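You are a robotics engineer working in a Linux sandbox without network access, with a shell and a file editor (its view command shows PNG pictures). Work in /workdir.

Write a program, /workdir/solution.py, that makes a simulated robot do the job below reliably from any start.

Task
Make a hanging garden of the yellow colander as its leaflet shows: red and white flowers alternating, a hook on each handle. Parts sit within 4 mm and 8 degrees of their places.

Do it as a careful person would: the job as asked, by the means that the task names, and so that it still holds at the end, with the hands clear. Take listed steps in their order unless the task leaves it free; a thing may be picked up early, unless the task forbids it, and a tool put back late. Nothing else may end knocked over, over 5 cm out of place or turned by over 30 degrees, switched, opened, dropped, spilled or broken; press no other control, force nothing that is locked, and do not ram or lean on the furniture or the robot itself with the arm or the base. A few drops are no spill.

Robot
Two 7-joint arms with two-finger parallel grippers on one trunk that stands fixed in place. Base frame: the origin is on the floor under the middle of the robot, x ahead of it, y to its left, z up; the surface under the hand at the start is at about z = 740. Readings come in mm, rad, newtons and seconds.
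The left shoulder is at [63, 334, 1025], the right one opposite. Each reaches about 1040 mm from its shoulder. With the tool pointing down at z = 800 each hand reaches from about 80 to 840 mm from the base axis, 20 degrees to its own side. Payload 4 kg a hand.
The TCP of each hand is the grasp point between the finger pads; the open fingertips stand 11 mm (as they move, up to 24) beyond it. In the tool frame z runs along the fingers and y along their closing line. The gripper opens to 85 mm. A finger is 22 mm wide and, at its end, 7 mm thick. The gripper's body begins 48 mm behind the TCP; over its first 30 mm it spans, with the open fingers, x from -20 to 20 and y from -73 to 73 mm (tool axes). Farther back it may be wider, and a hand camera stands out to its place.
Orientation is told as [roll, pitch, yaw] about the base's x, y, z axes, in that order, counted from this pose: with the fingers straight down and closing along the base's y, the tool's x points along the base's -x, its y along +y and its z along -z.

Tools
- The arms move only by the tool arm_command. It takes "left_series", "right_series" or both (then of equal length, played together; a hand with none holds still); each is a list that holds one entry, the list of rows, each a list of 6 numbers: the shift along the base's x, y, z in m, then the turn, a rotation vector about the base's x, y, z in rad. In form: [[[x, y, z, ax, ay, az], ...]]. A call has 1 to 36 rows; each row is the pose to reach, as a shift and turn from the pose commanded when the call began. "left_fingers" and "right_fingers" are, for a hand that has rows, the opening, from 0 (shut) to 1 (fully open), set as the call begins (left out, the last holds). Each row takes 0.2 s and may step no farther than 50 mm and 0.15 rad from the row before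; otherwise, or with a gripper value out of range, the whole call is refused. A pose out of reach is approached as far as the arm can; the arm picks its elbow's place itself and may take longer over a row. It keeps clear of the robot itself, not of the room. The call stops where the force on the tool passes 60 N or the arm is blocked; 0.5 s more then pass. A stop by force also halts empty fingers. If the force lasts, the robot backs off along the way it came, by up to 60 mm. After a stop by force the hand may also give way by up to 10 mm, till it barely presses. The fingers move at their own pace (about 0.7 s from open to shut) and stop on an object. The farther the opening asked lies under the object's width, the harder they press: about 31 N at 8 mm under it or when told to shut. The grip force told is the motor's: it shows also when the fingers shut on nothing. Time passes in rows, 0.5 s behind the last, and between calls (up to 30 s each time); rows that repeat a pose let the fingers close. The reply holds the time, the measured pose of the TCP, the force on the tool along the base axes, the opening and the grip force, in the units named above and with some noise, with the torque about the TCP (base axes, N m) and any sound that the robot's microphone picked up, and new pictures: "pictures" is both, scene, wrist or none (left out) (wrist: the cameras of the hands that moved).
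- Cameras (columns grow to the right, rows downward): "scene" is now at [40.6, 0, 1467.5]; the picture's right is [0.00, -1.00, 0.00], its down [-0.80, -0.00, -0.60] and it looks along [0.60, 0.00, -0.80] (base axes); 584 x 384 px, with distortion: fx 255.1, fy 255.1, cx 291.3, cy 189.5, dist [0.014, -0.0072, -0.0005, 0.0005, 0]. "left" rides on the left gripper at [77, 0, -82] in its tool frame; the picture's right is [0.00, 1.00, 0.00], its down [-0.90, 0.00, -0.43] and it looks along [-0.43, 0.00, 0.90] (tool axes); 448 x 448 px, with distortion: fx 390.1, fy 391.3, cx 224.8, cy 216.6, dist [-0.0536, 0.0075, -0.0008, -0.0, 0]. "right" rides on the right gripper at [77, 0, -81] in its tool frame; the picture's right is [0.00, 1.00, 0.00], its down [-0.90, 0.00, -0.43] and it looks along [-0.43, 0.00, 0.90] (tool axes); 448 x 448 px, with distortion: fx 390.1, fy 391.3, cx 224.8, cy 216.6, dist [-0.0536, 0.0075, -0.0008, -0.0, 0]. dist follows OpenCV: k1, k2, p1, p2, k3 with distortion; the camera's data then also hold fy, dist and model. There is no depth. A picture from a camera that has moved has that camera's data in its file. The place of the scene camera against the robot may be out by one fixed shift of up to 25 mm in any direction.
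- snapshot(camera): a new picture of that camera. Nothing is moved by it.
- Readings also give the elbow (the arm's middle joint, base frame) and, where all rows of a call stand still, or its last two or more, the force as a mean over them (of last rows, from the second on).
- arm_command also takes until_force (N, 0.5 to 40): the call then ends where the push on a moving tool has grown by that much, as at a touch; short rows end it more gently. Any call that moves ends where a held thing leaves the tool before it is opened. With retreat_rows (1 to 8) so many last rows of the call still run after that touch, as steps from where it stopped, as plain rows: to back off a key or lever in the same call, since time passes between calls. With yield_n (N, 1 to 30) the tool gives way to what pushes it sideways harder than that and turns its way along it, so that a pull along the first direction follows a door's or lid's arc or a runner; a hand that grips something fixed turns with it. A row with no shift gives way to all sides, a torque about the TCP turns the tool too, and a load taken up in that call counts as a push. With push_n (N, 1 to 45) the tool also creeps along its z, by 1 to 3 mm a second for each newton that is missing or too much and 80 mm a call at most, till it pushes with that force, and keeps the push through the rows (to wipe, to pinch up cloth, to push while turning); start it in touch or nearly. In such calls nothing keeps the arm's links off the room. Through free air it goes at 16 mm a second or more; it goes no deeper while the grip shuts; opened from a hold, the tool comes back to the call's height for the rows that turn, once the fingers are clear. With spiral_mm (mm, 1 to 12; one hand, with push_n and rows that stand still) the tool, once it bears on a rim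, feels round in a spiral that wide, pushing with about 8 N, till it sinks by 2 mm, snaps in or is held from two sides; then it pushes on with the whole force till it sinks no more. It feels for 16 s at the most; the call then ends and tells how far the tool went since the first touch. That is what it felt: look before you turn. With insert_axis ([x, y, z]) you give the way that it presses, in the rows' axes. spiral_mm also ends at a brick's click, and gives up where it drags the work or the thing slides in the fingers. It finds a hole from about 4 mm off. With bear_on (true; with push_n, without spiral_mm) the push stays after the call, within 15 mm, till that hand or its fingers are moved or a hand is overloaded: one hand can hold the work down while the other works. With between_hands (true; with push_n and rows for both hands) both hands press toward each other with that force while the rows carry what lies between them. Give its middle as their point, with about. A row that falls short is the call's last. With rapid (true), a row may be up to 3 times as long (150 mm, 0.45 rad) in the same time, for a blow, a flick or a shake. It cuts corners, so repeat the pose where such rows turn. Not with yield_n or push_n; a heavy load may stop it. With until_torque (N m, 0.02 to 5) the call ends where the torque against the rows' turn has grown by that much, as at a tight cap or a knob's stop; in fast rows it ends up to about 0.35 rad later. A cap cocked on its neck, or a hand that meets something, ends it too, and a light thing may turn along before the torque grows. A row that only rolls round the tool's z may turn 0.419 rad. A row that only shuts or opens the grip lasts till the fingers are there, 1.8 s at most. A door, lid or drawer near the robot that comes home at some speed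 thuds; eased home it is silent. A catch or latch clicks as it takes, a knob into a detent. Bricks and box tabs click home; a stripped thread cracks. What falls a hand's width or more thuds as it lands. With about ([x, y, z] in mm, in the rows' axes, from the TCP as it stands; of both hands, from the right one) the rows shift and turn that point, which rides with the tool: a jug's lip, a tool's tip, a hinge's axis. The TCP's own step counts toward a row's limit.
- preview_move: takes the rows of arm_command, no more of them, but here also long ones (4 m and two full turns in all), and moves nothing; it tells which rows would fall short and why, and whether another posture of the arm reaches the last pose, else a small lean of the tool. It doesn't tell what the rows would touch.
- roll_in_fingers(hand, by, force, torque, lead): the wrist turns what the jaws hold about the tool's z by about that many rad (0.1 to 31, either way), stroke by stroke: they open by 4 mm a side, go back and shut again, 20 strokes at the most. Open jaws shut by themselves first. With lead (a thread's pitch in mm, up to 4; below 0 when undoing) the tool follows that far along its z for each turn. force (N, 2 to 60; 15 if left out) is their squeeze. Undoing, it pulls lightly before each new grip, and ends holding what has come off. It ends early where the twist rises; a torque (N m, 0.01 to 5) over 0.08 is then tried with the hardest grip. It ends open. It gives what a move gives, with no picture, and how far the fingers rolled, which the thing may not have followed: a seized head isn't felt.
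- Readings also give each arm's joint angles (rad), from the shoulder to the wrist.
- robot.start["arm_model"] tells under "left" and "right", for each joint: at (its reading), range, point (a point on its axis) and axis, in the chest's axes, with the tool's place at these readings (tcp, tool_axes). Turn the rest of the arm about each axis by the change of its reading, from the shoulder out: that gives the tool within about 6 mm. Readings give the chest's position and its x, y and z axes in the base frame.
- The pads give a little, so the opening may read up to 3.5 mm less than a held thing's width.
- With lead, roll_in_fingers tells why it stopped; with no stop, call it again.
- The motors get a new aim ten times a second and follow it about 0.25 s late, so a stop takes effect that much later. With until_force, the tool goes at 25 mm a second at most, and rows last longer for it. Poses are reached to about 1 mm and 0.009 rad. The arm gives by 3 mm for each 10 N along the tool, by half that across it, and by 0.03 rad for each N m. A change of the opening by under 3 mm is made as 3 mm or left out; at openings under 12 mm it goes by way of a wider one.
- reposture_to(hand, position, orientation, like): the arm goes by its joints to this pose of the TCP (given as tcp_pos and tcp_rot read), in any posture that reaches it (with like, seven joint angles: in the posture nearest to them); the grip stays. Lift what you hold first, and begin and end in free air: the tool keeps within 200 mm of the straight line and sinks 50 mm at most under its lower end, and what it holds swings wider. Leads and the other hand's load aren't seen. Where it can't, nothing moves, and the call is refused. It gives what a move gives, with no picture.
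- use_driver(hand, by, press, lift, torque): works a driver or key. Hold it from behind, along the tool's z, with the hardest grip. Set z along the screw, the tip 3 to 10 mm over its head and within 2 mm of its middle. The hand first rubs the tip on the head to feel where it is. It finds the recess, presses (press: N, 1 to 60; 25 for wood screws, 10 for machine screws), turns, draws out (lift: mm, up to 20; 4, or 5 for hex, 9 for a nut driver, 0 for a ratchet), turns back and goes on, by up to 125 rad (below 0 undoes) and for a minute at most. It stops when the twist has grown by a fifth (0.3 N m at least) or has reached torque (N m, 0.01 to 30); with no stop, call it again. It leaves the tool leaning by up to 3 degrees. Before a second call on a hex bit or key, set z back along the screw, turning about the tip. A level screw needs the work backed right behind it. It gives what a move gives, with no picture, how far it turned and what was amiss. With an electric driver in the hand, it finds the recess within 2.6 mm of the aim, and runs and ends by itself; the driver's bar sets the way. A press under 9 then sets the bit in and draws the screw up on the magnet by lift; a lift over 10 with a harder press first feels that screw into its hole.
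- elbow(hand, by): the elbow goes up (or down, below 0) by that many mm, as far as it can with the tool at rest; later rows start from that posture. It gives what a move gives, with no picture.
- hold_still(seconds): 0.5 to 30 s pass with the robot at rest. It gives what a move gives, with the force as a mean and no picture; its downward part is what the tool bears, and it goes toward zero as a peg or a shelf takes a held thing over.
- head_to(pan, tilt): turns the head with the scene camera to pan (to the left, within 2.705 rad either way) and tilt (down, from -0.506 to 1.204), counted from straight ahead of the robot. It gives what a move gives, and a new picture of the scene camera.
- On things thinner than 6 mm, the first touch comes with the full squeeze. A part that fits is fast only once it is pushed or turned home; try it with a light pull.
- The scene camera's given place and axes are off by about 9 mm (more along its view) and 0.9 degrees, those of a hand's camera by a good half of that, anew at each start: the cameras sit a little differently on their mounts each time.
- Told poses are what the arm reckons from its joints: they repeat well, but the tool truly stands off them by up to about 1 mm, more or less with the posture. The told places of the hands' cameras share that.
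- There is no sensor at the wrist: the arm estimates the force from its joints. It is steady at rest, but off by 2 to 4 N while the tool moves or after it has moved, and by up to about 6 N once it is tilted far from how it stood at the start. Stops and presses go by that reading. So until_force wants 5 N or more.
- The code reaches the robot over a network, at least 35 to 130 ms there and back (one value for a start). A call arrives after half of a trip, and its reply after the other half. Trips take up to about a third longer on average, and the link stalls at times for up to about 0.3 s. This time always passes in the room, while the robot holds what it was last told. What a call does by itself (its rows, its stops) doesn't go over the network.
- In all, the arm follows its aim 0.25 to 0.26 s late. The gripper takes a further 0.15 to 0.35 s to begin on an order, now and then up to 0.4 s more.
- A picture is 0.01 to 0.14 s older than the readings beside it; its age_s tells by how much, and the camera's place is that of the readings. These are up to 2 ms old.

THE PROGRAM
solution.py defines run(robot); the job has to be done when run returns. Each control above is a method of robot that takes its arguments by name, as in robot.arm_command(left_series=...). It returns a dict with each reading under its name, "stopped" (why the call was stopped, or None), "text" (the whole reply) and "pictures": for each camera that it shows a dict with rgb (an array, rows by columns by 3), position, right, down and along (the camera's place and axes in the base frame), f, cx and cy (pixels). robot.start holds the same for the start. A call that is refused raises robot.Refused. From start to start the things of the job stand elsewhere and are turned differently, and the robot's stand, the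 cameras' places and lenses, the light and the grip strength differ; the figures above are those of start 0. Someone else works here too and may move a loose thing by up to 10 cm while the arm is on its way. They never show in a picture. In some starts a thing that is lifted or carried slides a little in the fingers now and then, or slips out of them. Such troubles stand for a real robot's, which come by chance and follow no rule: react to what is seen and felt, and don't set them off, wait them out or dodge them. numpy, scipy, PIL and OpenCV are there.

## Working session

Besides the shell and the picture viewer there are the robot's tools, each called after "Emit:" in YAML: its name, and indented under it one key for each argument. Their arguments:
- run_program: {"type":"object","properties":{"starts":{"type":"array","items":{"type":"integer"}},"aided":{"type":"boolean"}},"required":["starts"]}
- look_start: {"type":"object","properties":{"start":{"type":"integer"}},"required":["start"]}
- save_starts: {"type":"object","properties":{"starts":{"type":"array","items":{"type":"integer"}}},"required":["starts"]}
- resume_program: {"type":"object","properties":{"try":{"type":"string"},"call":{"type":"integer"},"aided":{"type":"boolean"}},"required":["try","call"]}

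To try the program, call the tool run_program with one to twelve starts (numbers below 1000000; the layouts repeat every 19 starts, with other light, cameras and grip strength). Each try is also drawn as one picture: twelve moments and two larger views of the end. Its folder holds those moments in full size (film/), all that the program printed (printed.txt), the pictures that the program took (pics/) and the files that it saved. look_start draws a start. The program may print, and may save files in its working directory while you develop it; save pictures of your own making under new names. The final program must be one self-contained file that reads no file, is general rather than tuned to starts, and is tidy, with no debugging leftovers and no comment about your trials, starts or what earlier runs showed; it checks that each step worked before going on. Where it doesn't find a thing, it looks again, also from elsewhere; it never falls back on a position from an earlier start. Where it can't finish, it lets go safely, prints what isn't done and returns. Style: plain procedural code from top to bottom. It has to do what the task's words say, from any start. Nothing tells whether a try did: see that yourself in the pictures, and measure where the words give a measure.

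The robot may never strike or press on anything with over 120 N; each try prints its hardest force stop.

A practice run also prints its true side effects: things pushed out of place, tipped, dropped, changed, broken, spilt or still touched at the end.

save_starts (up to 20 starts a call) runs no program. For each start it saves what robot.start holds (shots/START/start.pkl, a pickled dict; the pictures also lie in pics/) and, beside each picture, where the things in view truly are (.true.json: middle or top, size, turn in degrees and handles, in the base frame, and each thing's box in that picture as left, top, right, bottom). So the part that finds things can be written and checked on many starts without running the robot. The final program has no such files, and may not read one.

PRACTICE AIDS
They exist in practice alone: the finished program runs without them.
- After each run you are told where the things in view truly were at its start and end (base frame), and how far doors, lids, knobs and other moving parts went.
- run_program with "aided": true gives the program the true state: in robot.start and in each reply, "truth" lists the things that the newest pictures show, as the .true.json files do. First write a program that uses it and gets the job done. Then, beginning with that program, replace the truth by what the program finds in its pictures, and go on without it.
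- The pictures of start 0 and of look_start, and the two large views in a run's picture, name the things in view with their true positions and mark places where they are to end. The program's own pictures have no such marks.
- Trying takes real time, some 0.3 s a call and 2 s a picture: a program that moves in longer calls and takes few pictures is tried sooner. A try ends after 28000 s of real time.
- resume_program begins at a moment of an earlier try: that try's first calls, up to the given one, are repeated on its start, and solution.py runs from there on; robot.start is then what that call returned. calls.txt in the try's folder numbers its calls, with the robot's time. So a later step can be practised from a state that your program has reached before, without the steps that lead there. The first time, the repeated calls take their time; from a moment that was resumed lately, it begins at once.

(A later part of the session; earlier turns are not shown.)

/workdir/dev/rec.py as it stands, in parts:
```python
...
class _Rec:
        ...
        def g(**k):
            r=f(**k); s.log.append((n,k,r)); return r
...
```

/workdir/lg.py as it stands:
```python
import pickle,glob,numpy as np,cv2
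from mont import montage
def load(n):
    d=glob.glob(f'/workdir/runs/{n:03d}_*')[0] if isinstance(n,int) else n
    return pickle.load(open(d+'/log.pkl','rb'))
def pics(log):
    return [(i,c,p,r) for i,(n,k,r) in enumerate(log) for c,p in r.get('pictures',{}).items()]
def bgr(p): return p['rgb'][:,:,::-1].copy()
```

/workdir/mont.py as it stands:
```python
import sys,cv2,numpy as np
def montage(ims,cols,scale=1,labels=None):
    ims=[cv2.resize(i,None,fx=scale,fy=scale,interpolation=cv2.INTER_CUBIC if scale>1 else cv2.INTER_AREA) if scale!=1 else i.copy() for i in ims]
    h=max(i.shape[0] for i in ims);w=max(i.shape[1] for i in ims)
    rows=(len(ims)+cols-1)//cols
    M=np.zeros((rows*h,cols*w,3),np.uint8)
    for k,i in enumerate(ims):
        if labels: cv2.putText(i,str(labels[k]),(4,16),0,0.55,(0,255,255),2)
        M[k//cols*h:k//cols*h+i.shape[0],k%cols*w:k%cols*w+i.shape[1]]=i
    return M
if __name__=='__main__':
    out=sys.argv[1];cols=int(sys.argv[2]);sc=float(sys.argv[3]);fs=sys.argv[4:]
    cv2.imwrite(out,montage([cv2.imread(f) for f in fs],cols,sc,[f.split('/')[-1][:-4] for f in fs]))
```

View /workdir/v/a.png

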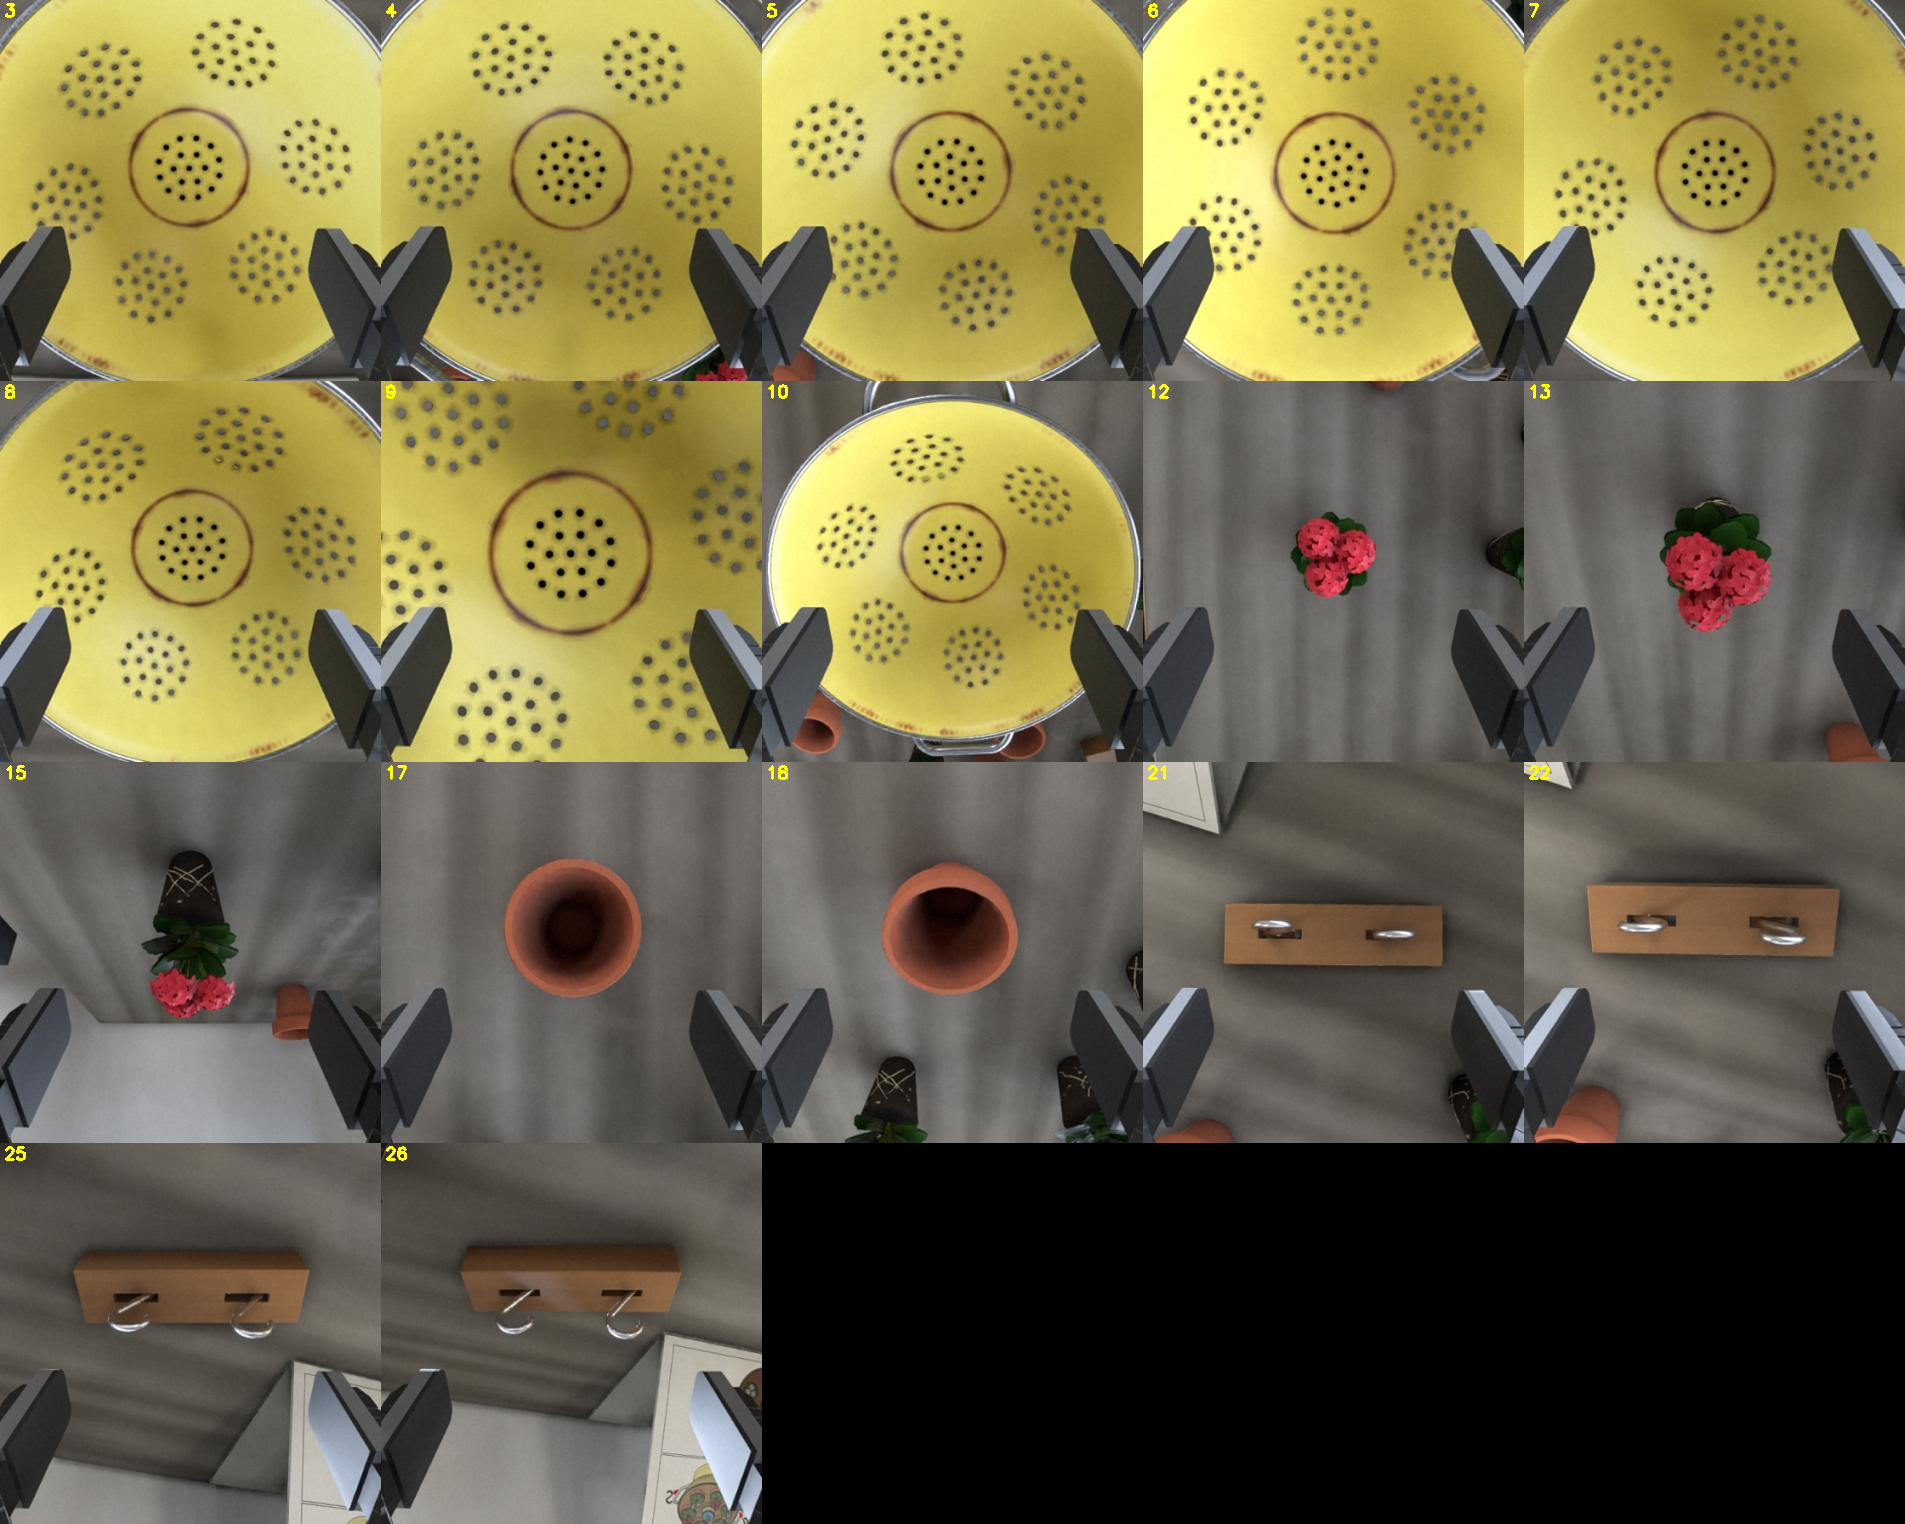

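View /workdir/v/b.png

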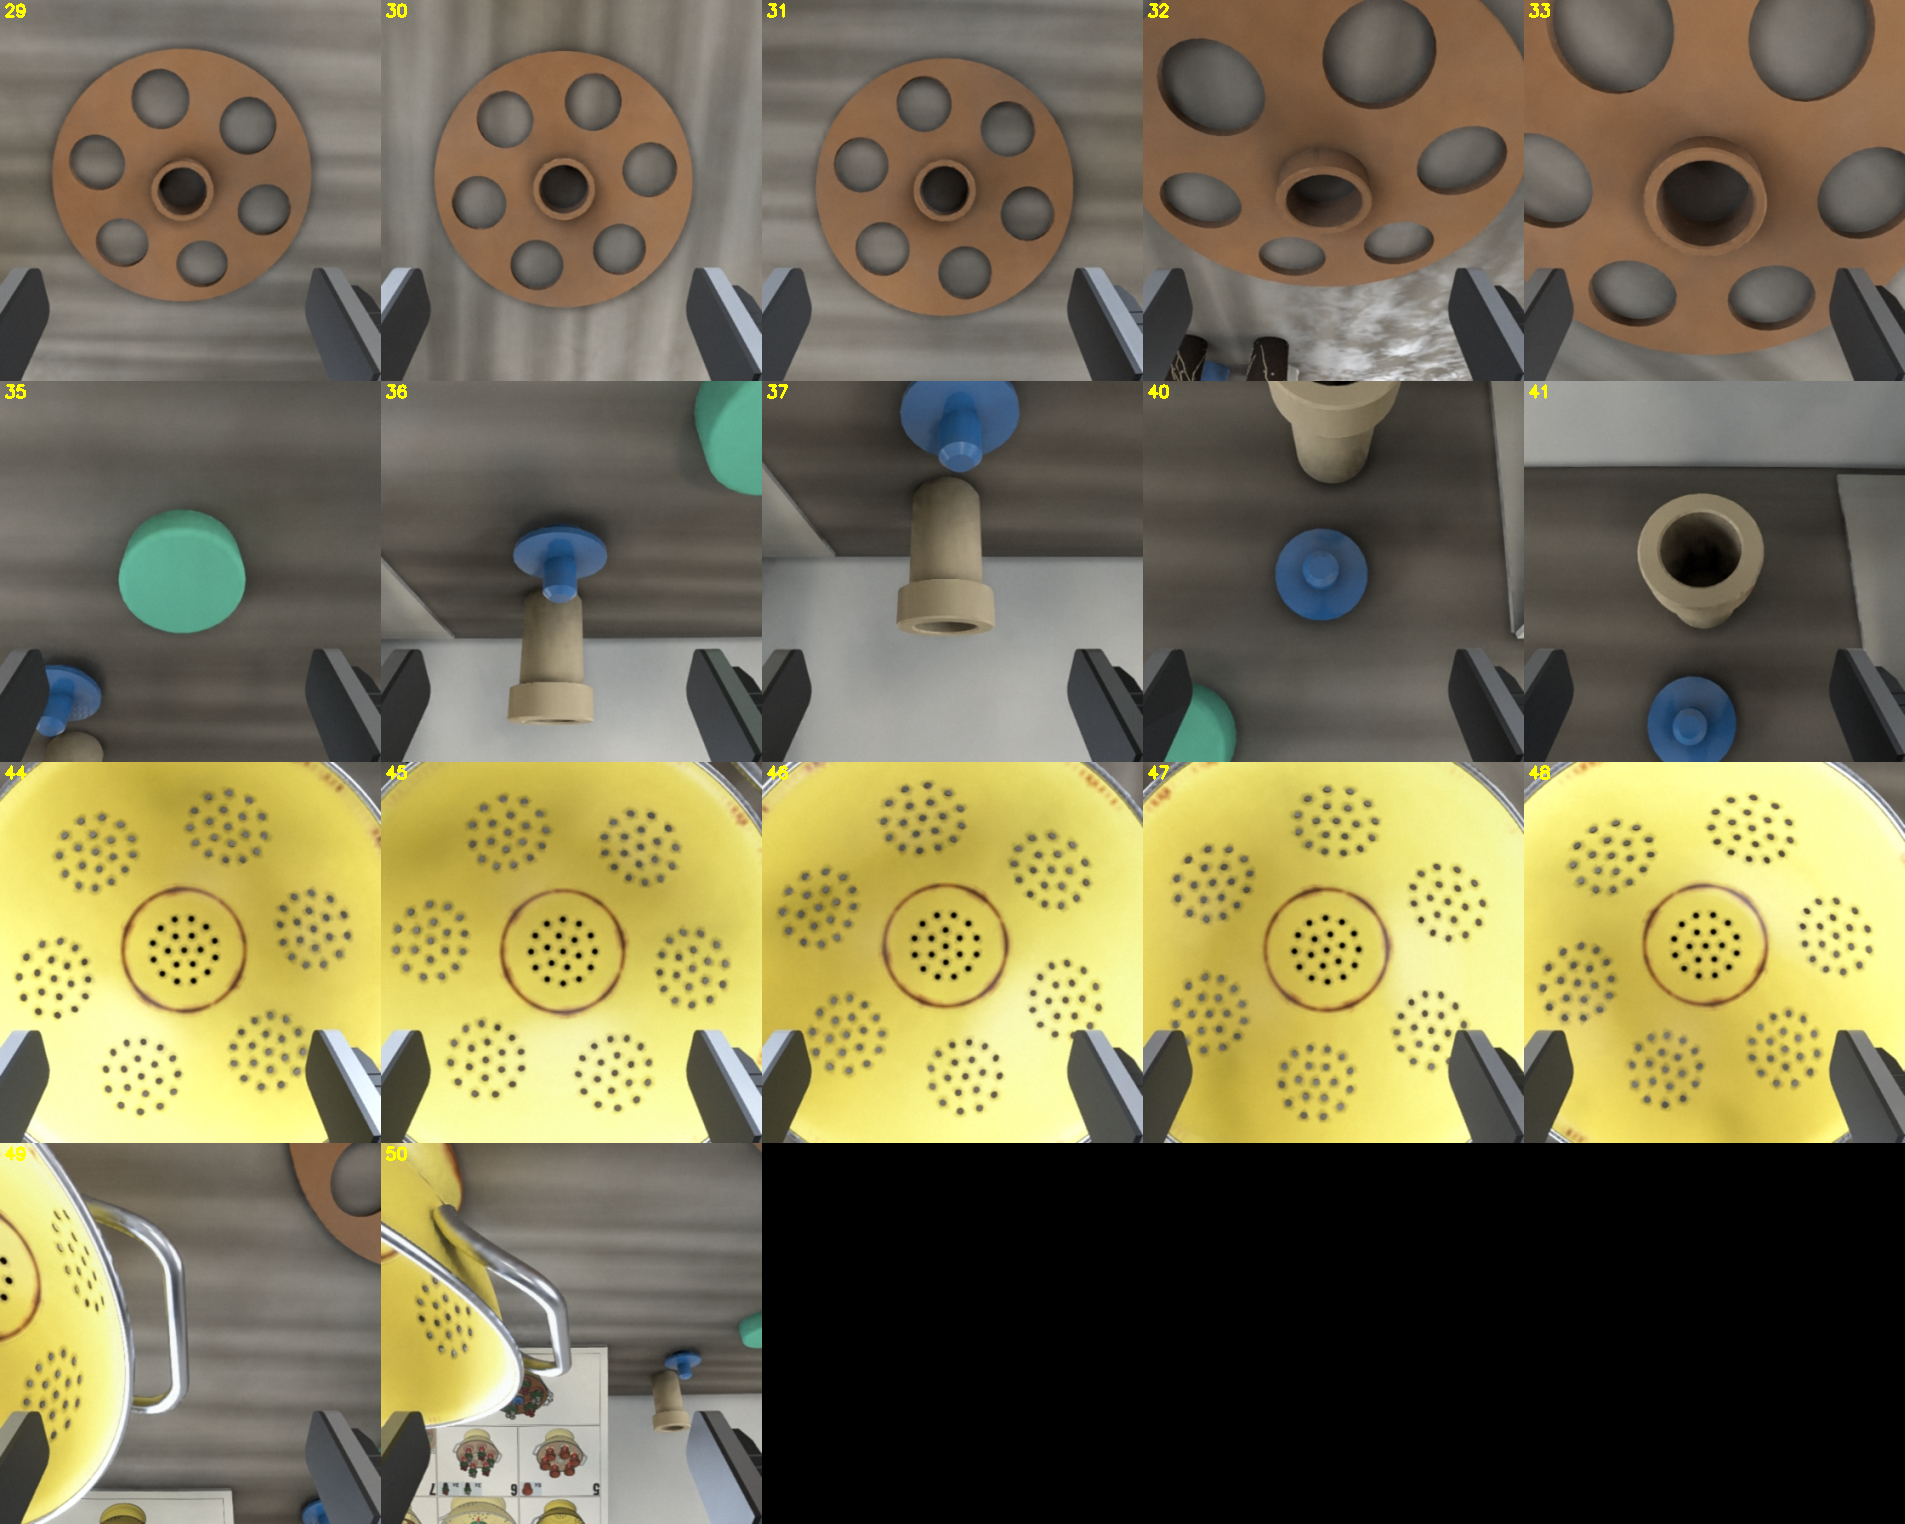

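```bash
cd /workdir; cat > geo.py <<'E'
import numpy as np,cv2
from scipy.spatial.transform import Rotation as Rot
from scipy.optimize import least_squares
from scipy import ndimage as ndi
from scipy.cluster.hierarchy import fclusterdata
def cam(p,dl=np.zeros(6)):
    R=np.array([p['right'],p['down'],p['along']]).T
    u,s,vt=np.linalg.svd(R);R=u@vt
    return dict(o=p['position']+R@dl[:3],R=R@Rot.from_rotvec(dl[3:]).as_matrix(),K=np.array([[p['f'],0,p['cx']],[0,p['fy'],p['cy']],[0,0,1.]]),d=np.array(p['dist'],float),rgb=p['rgb'])
def proj(c,P):
    q=(np.asarray(P,float)-c['o'])@c['R'];x=q[...,0]/q[...,2];y=q[...,1]/q[...,2]
    k1,k2,p1,p2,k3=c['d'];r=x*x+y*y;g=1+k1*r+k2*r*r+k3*r**3
    X=x*g+2*p1*x*y+p2*(r+2*x*x);Y=y*g+p1*(r+2*y*y)+2*p2*x*y
    return np.stack([X*c['K'][0,0]+c['K'][0,2],Y*c['K'][1,1]+c['K'][1,2]],-1)
def rays(c,uv):
    n=cv2.undistortPoints(np.asarray(uv,float).reshape(-1,1,2),c['K'],c['d']).reshape(-1,2)
    return np.c_[n,np.ones(len(n))]@c['R'].T
def back(c,uv,z):
    d=rays(c,uv);return c['o']+d*((z-c['o'][2])/d[:,2])[:,None]
def dots(rgb):
    f=cv2.GaussianBlur(rgb.astype(np.float32),(0,0),0.8)
    Y=np.minimum(f[...,0],f[...,1])-f[...,2]*0.8
    bg=cv2.morphologyEx(Y,cv2.MORPH_CLOSE,cv2.getStructuringElement(cv2.MORPH_ELLIPSE,(19,19)))
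    d=(bg-Y)/np.maximum(bg,50)
    n,lab,stt,cen=cv2.connectedComponentsWithStats(((d>0.4)&(bg>50)).astype(np.uint8))
    ok=[i for i in range(1,n) if 6<=stt[i,4]<=220 and max(stt[i,2:4])<=18 and stt[i,4]>0.45*stt[i,2]*stt[i,3]]
    return np.array(ndi.center_of_mass(np.clip(d-0.3,0,0.4),lab,ok))[:,::-1]
E
cat > ba1.py <<'E'
from lg import *;from geo import *
L=load(5);P=[x for x in pics(L) if x[0] in (3,4,5,6,7,8,9,10,44,45,46,47,48)]
D=[dots(p['rgb']) for i,c,p,r in P]
C=np.array([560,19.])
obs=[]
for k,(i,c,p,r) in enumerate(P):
    d=D[k];cm=cam(p);W=back(cm,d,790)
    lab=fclusterdata(W[:,:2],15,'distance')
    s=''
    for l in set(lab):
        if (lab==l).sum()==19:
            m=W[lab==l].mean(0);j=np.argmin(np.linalg.norm(W-m,axis=1))
            rr=np.linalg.norm(m[:2]-C);a=np.degrees(np.arctan2(m[1]-C[1],m[0]-C[0]))
            idx=6 if rr<35 else int(round((a-17)/60))%6
            obs.append((k,idx,d[j]));s+=f' {idx}:{rr:.0f}/{a:.0f}'
    print(i,len(d),s)
def res(x):
    dl={'right':x[:6],'left':x[6:12]};X=x[12:].reshape(-1,3)
    cs=[cam(p,dl[c]) for i,c,p,r in P]
    return np.concatenate([proj(cs[k],X[j])-uv for k,j,uv in obs])
X0=np.array([[560+70*np.cos(a),19+70*np.sin(a),800] for a in np.radians(17+60*np.arange(6))]+[[560,19,770]])
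s=least_squares(res,np.r_[np.zeros(12),X0.ravel()],x_scale=np.r_[[1,1,1,.004,.004,.004]*2,np.ones(21)])
np.set_printoptions(precision=3,suppress=True,linewidth=150)
print(s.x[:12].reshape(2,6),s.fun.std());X=s.x[12:].reshape(-1,3);print(X)
c0=X[:6].mean(0);print(c0,np.linalg.norm((X-c0)[:,:2],axis=1),np.degrees(np.arctan2(X[:,1]-c0[1],X[:,0]-c0[0])))
R=s.fun.reshape(-1,2);kk=np.array([o[0] for o in obs])
for k in range(len(P)): 
    if (kk==k).any(): print(P[k][0],R[kk==k].mean(0),R[kk==k].std(0))
pickle.dump((s.x,obs,D),open('ba1.pkl','wb'))
E
python3 ba1.py
```

```text
3 135  6:14/-177 3:99/-141 2:99/162 1:95/103
4 142  2:102/160 1:100/103 3:97/-143 0:93/45 6:12/140
5 135  6:11/95 1:101/101 2:99/158 0:98/44
6 134  1:101/97 0:104/42 5:98/-15 6:9/51 3:87/-140
7 138  6:9/5 4:97/-75 3:89/-136 2:88/159 0:102/38 5:103/-18
8 136  6:15/3 5:96/-19 4:95/-78 0:96/40
9 102  6:7/3
10 131  6:16/93 0:94/42 5:91/-18 2:96/159
44 138  6:7/114 0:100/46 5:92/-17 4:92/-82
45 140  0:106/44 4:91/-78 5:97/-14 6:6/71 3:93/-143
46 140  6:6/-0 5:103/-14 4:94/-75 3:90/-140
47 138  3:92/-135 2:90/159 4:102/-73 6:6/-46
48 139  6:7/-105 4:98/-132 2:88/163 1:91/96
[[  -2.912    7.727   31.735    0.002    0.027   -0.379]
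 [ -25.286 -149.94    79.814   -0.742    0.001   -0.414]] 9.58848882653115
[[598.426  90.894 798.956]
 [514.146  92.463 780.19 ]
 [472.605  12.937 777.232]
 [520.41  -59.37  781.771]
 [601.267 -54.182 770.364]
 [643.474  22.217 790.683]
 [558.503  20.176 791.772]]
[558.388  17.493 783.199] [83.611 87.051 85.904 85.734 83.522 85.217  2.685] [  61.389  120.546 -176.96  -116.294  -59.11     3.178   87.549]
3 [ 0.061 -3.837] [2.733 6.524]
4 [1.537 1.401] [0.965 1.858]
5 [ 2.191 -0.38 ] [2.301 1.285]
6 [1.736 1.924] [2.32  0.485]
7 [-1.166  2.062] [5.347 3.681]
8 [-3.204 -1.873] [1.95  9.408]
9 [ 0.141 -0.823] [0. 0.]
10 [-1.445 -0.551] [3.691 6.844]
44 [-6.447  2.969] [6.3   9.284]
45 [-0.404 -7.854] [11.394  6.771]
46 [ 5.329 -2.646] [5.109 9.188]
47 [ 2.638 -7.967] [ 8.711 13.432]
48 [-1.074 18.039] [ 0.802 29.423]
```

```bash
cd /workdir; sed -i 's/(a-17)/(a-41)/; s/17+60/41+60/; s/19+70\*np.sin(a),800/19+85*np.sin(a),815/; s/560+70\*/560+85*/; s/W=back(cm,d,790)/W=back(cm,d,810)/' ba1.py; python3 ba1.py | tail -24
```

```text
48 139  6:9/-138 3:94/-134 4:99/-78 2:86/164 1:84/99
[[ 0.467  5.632  0.658 -0.013  0.001  0.002]
 [ 3.581 -3.842  8.593 -0.002  0.012  0.008]] 0.2997378366496935
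[[627.381  76.869 808.337]
 [543.138 106.308 809.431]
 [475.432  48.463 808.94 ]
 [491.694 -39.198 808.872]
 [575.801 -68.976 808.857]
 [643.609 -10.92  808.543]
 [559.448  18.748 769.591]]
[559.509  18.757 808.83 ] [89.351 89.068 89.171 89.206 89.233 89.183  0.062] [  40.57   100.592  160.541 -139.482  -79.48   -19.437 -171.042]
3 [-0.442 -0.4  ] [0.131 0.214]
4 [-0.029  0.372] [0.187 0.133]
5 [ 0.011 -0.281] [0.053 0.062]
6 [0.549 0.119] [0.149 0.089]
7 [ 0.063 -0.101] [0.112 0.113]
8 [ 0.009 -0.04 ] [0.132 0.07 ]
9 [-0.107 -0.255] [0. 0.]
10 [-0.031  0.314] [0.077 0.124]
44 [-0.414  0.057] [0.186 0.175]
45 [ 0.115 -0.14 ] [0.107 0.09 ]
46 [-0.256  0.444] [0.097 0.093]
47 [ 0.36  -0.139] [0.062 0.043]
48 [ 0.362 -0.265] [0.115 0.051]
```

```bash
cd /workdir; cat > ba2.py <<'E'
from lg import *;from geo import *
np.set_printoptions(precision=2,suppress=True,linewidth=150)
L=load(5);P=[x for x in pics(L) if x[0] in (3,4,5,6,7,8,9,10,44,45,46,47,48)]
x,obs,D=pickle.load(open('ba1.pkl','rb'));dl={'right':x[:6],'left':x[6:12]};X=x[12:].reshape(-1,3)
cs=[cam(p,dl[c]) for i,c,p,r in P];c0=np.r_[X[:6,:2].mean(0),740];a0=np.radians(40.55)
def Rz(a): return Rot.from_rotvec([0,0,a]).as_matrix()
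# bottom
W=np.concatenate([back(c,d,769.6) for c,d in zip(cs,D)]);W=(W-c0)@Rz(a0);W=W[np.linalg.norm(W[:,:2],axis=1)<28]
lab=fclusterdata(W,2,'distance');B=np.array([W[lab==l].mean(0) for l in set(lab)])
pol=np.c_[np.linalg.norm(B[:,:2],axis=1),np.degrees(np.arctan2(B[:,1],B[:,0]))];print(pol[np.lexsort((pol[:,1],np.round(pol[:,0]/5)))].T)
# wall: rays in cluster frame
O=[];Dd=[]
for c,d in zip(cs,D):
    ry=rays(c,d);w=back(c,d,809)-c0
    for r,q in zip(ry,w):
        if np.hypot(q[0],q[1])<45: continue
        k=round((np.arctan2(q[1],q[0])-a0)/(np.pi/3));R=Rz(a0+k*np.pi/3)
        O.append((c['o']-c0)@R);Dd.append(r@R/np.linalg.norm(r))
O=np.array(O);Dd=np.array(Dd);n=np.array([-0.72,0,0.69]);m=np.array([89.2,0,68.8])
Q=O+Dd*(((m-O)@n)/(Dd@n))[:,None]
lab=fclusterdata(Q,5,'distance',method='average');M=[]
for l in set(lab):
    s=lab==l
    if s.sum()<20: continue
    A=np.eye(3)-Dd[s][:,:,None]*Dd[s][:,None,:];p=np.linalg.solve(A.sum(0),np.einsum('nij,nj->i',A,O[s]))
    e=np.linalg.norm(np.einsum('nij,nj->ni',A,p-O[s]),axis=1);M.append([*p,s.sum(),e.mean()])
M=np.array(M);print(M[np.lexsort((M[:,1],np.round(M[:,2])))])
pickle.dump((B,M),open('ba2.pkl','wb'))
E
python3 ba2.py
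```

```text
[[   0.05   12.81   12.76   12.78   12.86   12.88   12.86   25.3    25.28   25.23   25.21   25.19   25.19   25.24   25.2    25.28   25.33   25.34
    25.32]
 [ 136.28 -129.    -68.87   -8.46   51.52  111.23  171.24 -173.87 -143.9  -113.91  -83.87  -53.84  -23.77    6.2    36.34   66.26   96.26  126.16
   156.15]]
[[ 72.18  -6.55  51.4   77.     0.25]
 [ 72.16   6.42  51.43  77.     0.26]
 [ 75.29 -17.61  55.76  78.     0.24]
 [ 75.25  17.53  55.67  77.     0.25]
 [ 81.77  -6.37  60.48  78.     0.24]
 [ 81.79   6.34  60.43  78.     0.24]
 [ 81.68 -23.92  63.86  78.     0.25]
 [ 81.64  23.85  63.76  76.     0.24]
 [ 88.31 -12.71  68.81  78.     0.25]
 [ 89.23  -0.02  68.76  78.     0.25]
 [ 88.32  12.67  68.79  76.     0.24]
 [ 89.96 -23.96  73.94  77.     0.28]
 [ 89.89  23.93  73.96  75.     0.24]
 [ 95.3   -6.37  77.8   75.     0.26]
 [ 95.32   6.34  77.79  73.     0.25]
 [ 97.33  17.65  83.47  70.     0.26]
 [ 97.35 -17.63  83.63  72.     0.27]
 [101.65  -6.47  89.39  71.     0.29]
 [101.64   6.5   89.29  69.     0.26]]
```

```bash
cd /workdir; cat > me.py <<'E'
from lg import *;from geo import *
np.set_printoptions(precision=2,suppress=True,linewidth=150)
L=load(5);x,obs,D=pickle.load(open('ba1.pkl','rb'));dl={'right':x[:6],'left':x[6:12]}
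CS={i:cam(p,dl[c]) for i,c,p,r in pics(L) if c!='scene' and i>0}
def circ(x,y,z,r,n=90,a0=0,a1=2*np.pi):
    a=np.linspace(a0,a1,n,endpoint=False);return np.c_[x+r*np.cos(a),y+r*np.sin(a),z+0*a]
def edges(c,fn,par,w):
    uv=proj(c,fn(par));t=np.gradient(uv,axis=0);nn=np.c_[t[:,1],-t[:,0]];nn/=np.linalg.norm(nn,axis=1)[:,None]
    s=np.arange(-w,w+.01,.25);g=uv[:,None]+nn[:,None]*s[None,:,None]
    im=cv2.GaussianBlur(c['rgb'].astype(np.float32),(0,0),0.7)
    pr=cv2.remap(im,g[...,0].astype(np.float32),g[...,1].astype(np.float32),cv2.INTER_CUBIC)
    gr=np.linalg.norm(pr[:,4:]-pr[:,:-4],axis=2);j=gr.argmax(1)
    ok=(j>0)&(j<gr.shape[1]-1)&(gr.max(1)>4)&(uv.min(1)>4)&(uv.max(1)<443)
    return uv+nn*s[j+2][:,None],nn,ok
def fit(ids,fn,par,ws=(6,3,2)):
    for w in ws:
        E=[edges(CS[i],fn,par,w) for i in ids]
        s=least_squares(lambda p:np.concatenate([((proj(CS[i],fn(p))-e)*n).sum(1)[ok] for i,(e,n,ok) in zip(ids,E)]),par,loss='cauchy',f_scale=0.5);par=s.x
    print(par,np.median(abs(s.fun)),len(s.fun));return par
def show(i,curves,box,sc):
    c=CS[i];x0,y0,x1,y1=box;im=cv2.resize(c['rgb'][y0:y1,x0:x1,::-1].copy(),None,fx=sc,fy=sc,interpolation=cv2.INTER_CUBIC)
    for P in curves:
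        for u in (proj(c,P)-[x0,y0]+0.5)*sc-0.5:
            if np.abs(u).max()<5000: cv2.circle(im,(int(round(u[0])),int(round(u[1]))),1,(255,255,0),-1)
    return im
if __name__=='__main__':
    f=lambda p:circ(*p)
    print('disc');d=fit([29,30,31,32,33],f,[450,331,746,114.5])
    for k in range(6):
        a=np.radians(163+30+60*k);h=fit([29,30,31,32,33],f,[450+77*np.cos(a),331+77*np.sin(a),746,24]);print('   ',np.hypot(*(h[:2]-d[:2])),np.degrees(np.arctan2(h[1]-d[1],h[0]-d[0])))
    print('collar');fit([29,30,31,32,33],f,[450,331,762,19],(3,2));fit([29,30,31,32,33],f,[450,331,762,25],(3,2))
    print('pot');fit([17,18],f,[402,-178,794,26.5]);fit([17,18],f,[402,-178,794,22.5],(3,2))
    print('rim');fit([3,4,5,6,7,8,10,49,50],f,[559.5,18.8,869,121.5],(4,2));fit([3,4,5,6,7,8,10,49,50],f,[559.5,18.8,869,116],(4,2))
    print('cup');fit([41,37],f,[900,300,820,24],(4,2));fit([41,37],f,[900,300,820,16],(4,2))
    print('stop');fit([40,41,36,37],f,[830,306,748,23],(4,2))
    ims=[show(37,[circ(900,300,z,r,40) for z,r in [(820,24),(804,24),(804,18),(740,15)]]+[circ(830,306,z,r,40) for z,r in [(773,6),(750,23)]],(140,0,320,320),3),
         show(36,[circ(830,306,z,r,40) for z,r in [(773,6),(750,23),(740,14)]],(130,150,300,290),4),
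         show(15,[circ(356,-322,z,r,40) for z,r in [(740,14),(784,20),(836,20)]],(150,90,300,320),4)]
    cv2.imwrite('v/a.png',montage(ims,3))
E
python3 me.py
```

```text
disc
[450.01 331.06 746.76 114.92] 0.255562224354778 333
[374.53 313.8  746.88  24.44] 0.25813554197191524 415
    77.42052866588418 -167.12344501962184
[427.28 256.92 746.56  24.5 ] 0.24545771545671496 392
    77.53881845684603 -107.04547001372715
[502.94 274.18 746.24  24.51] 0.2445011456267304 404
    77.70058027159774 -47.05540660452817
[525.73 348.27 746.38  24.44] 0.25118578882409853 448
    77.65825521549176 12.809260285456205
[472.92 405.12 746.62  24.44] 0.2546181043389163 450
    77.52744664314768 72.81011888547242
[397.4  387.75 746.97  24.42] 0.25177689958327626 424
    77.34101775784501 132.86240729370667
collar
[450.11 331.07 761.72  20.74] 0.23173839986461525 439
[450.02 331.08 761.71  26.16] 0.3093015999049421 420
pot
[ 401.75 -178.89  794.5    26.21] 0.5065208004515392 113
[ 402.13 -177.48  794.35   22.36] 0.532273032462016 88
rim
[559.81  17.99 870.06 121.49] 0.5451283230622862 159
[559.06  18.66 869.67 117.35] 0.3563876404895342 127
cup
[899.44 300.09 820.66  24.45] 0.2805887341444392 145
[899.2  300.25 819.64  16.22] 0.14967823437031774 154
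stop
[830.53 306.26 749.43  23.6 ] 0.21784205413356278 187
```

View /workdir/v/a.png

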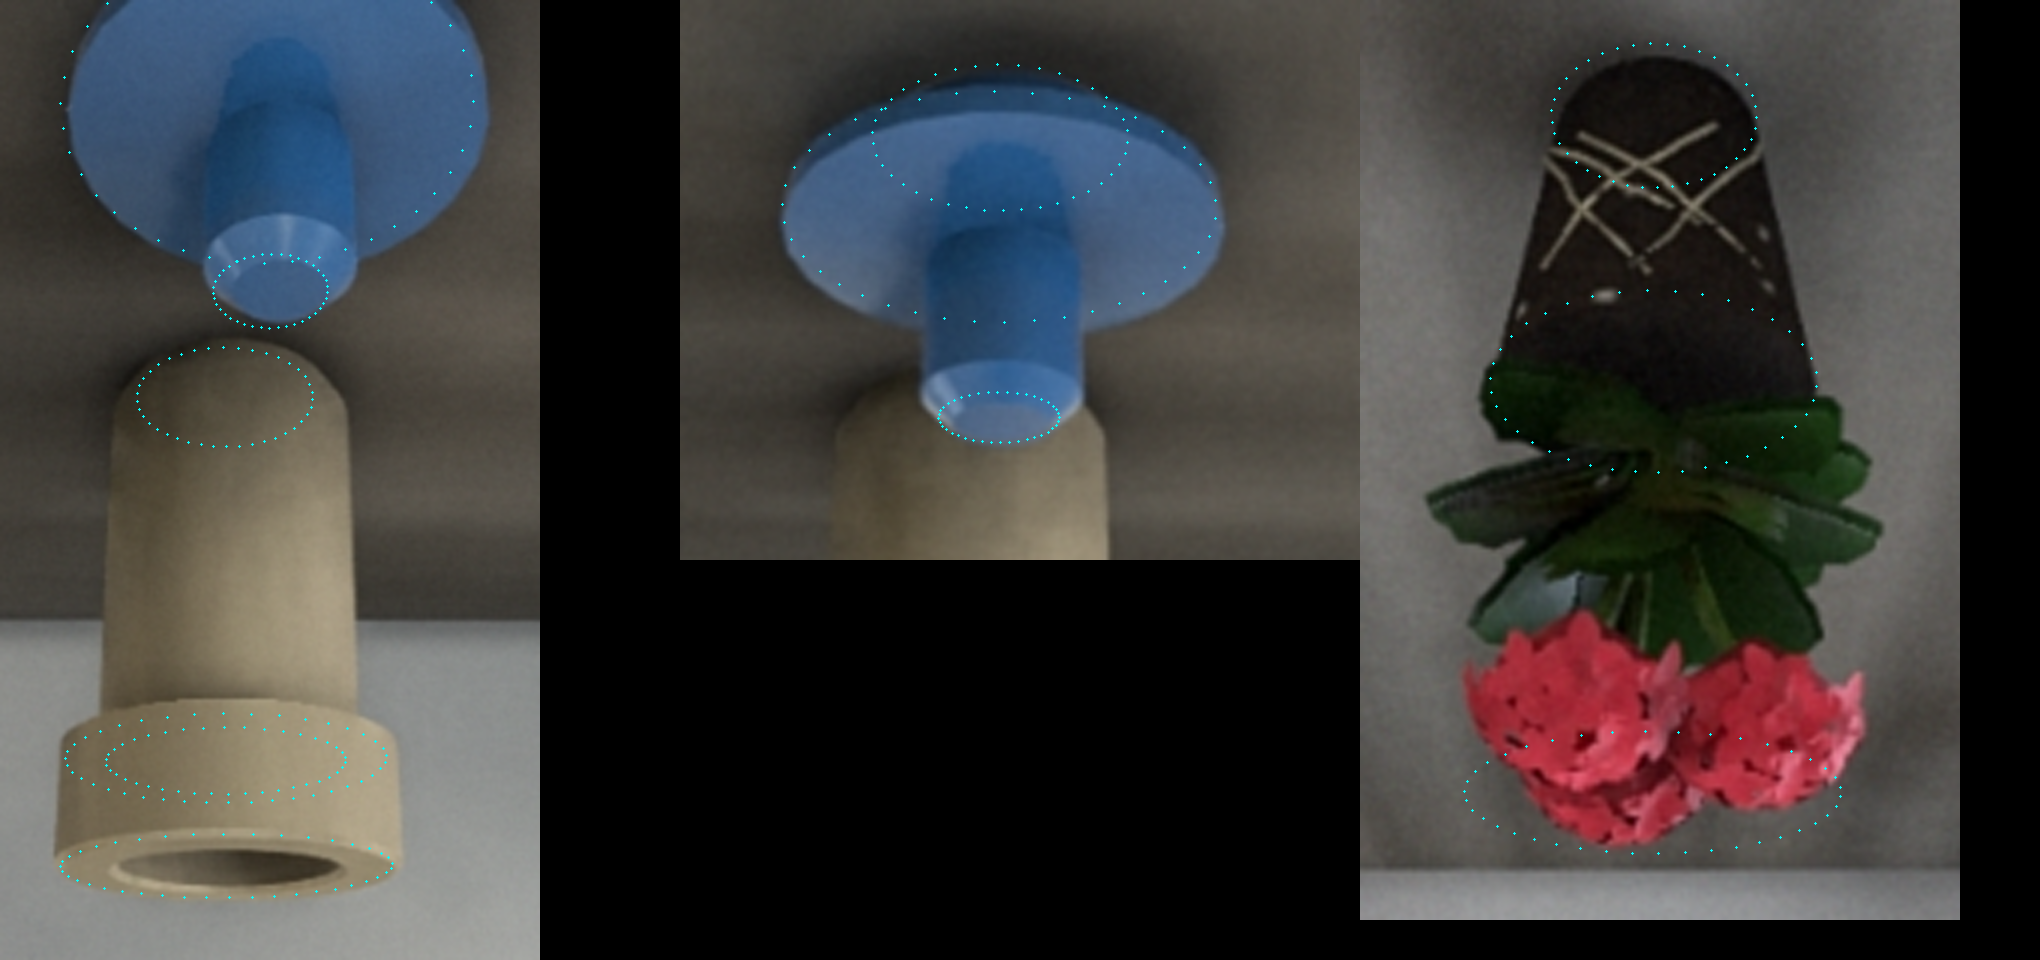

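```bash
cd /workdir; cat > me2.py <<'E'
from me import *
def tri(pairs):
    O=np.array([CS[i]['o'] for i,u in pairs]);Dd=np.array([rays(CS[i],[u])[0] for i,u in pairs]);Dd/=np.linalg.norm(Dd,axis=1)[:,None]
    A=np.eye(3)-Dd[:,:,None]*Dd[:,None,:];return np.linalg.solve(A.sum(0),np.einsum('nij,nj->i',A,O))
def ortho(i,o,u,v,ur,vr,sc):
    U,V=np.meshgrid(np.arange(ur[0],ur[1],1/sc),np.arange(vr[1],vr[0],-1/sc))
    g=proj(CS[i],np.array(o)+U[...,None]*np.array(u)+V[...,None]*np.array(v)).astype(np.float32)
    im=cv2.remap(CS[i]['rgb'][:,:,::-1].copy(),g[...,0],g[...,1],cv2.INTER_CUBIC)
    for a in range(int(np.ceil(ur[0]/10))*10,int(ur[1]),10):
        for b in range(int(np.ceil(vr[0]/10))*10,int(vr[1])+1,10):
            cv2.drawMarker(im,(int((a-ur[0])*sc),int((vr[1]-b)*sc)),(0,0,255) if a==0 or b==0 else (255,255,0),0,5)
    return im
if __name__=='__main__':
    a=np.radians(-72);u=[np.cos(a),np.sin(a),0];v=[-np.sin(a),np.cos(a),0]
    ims=[ortho(21,[756,-309,764],u,v,(-70,70),(-25,25),10),ortho(26,[756,-309,740],u,[0,0,1],(-70,70),(15,65),10)]
    cv2.imwrite('v/a.png',montage(ims,1))
    a=np.radians(91.95);u=[np.cos(a),np.sin(a),0];v=[-np.sin(a),np.cos(a),0]
    ims=[ortho(49,[559.5,18.76,866],u,v,(100,160),(-60,60),6),ortho(50,[559.5,18.76,866],u,v,(100,160),(-60,60),6),ortho(10,[559.5,18.76,866],u,v,(100,160),(-60,60),6),ortho(10,[559.5,18.76,866],-np.array(u),-np.array(v),(100,160),(-60,60),6)]
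    cv2.imwrite('v/b.png',montage(ims,4))
E
python3 me2.py
```

```text
(no output)
```

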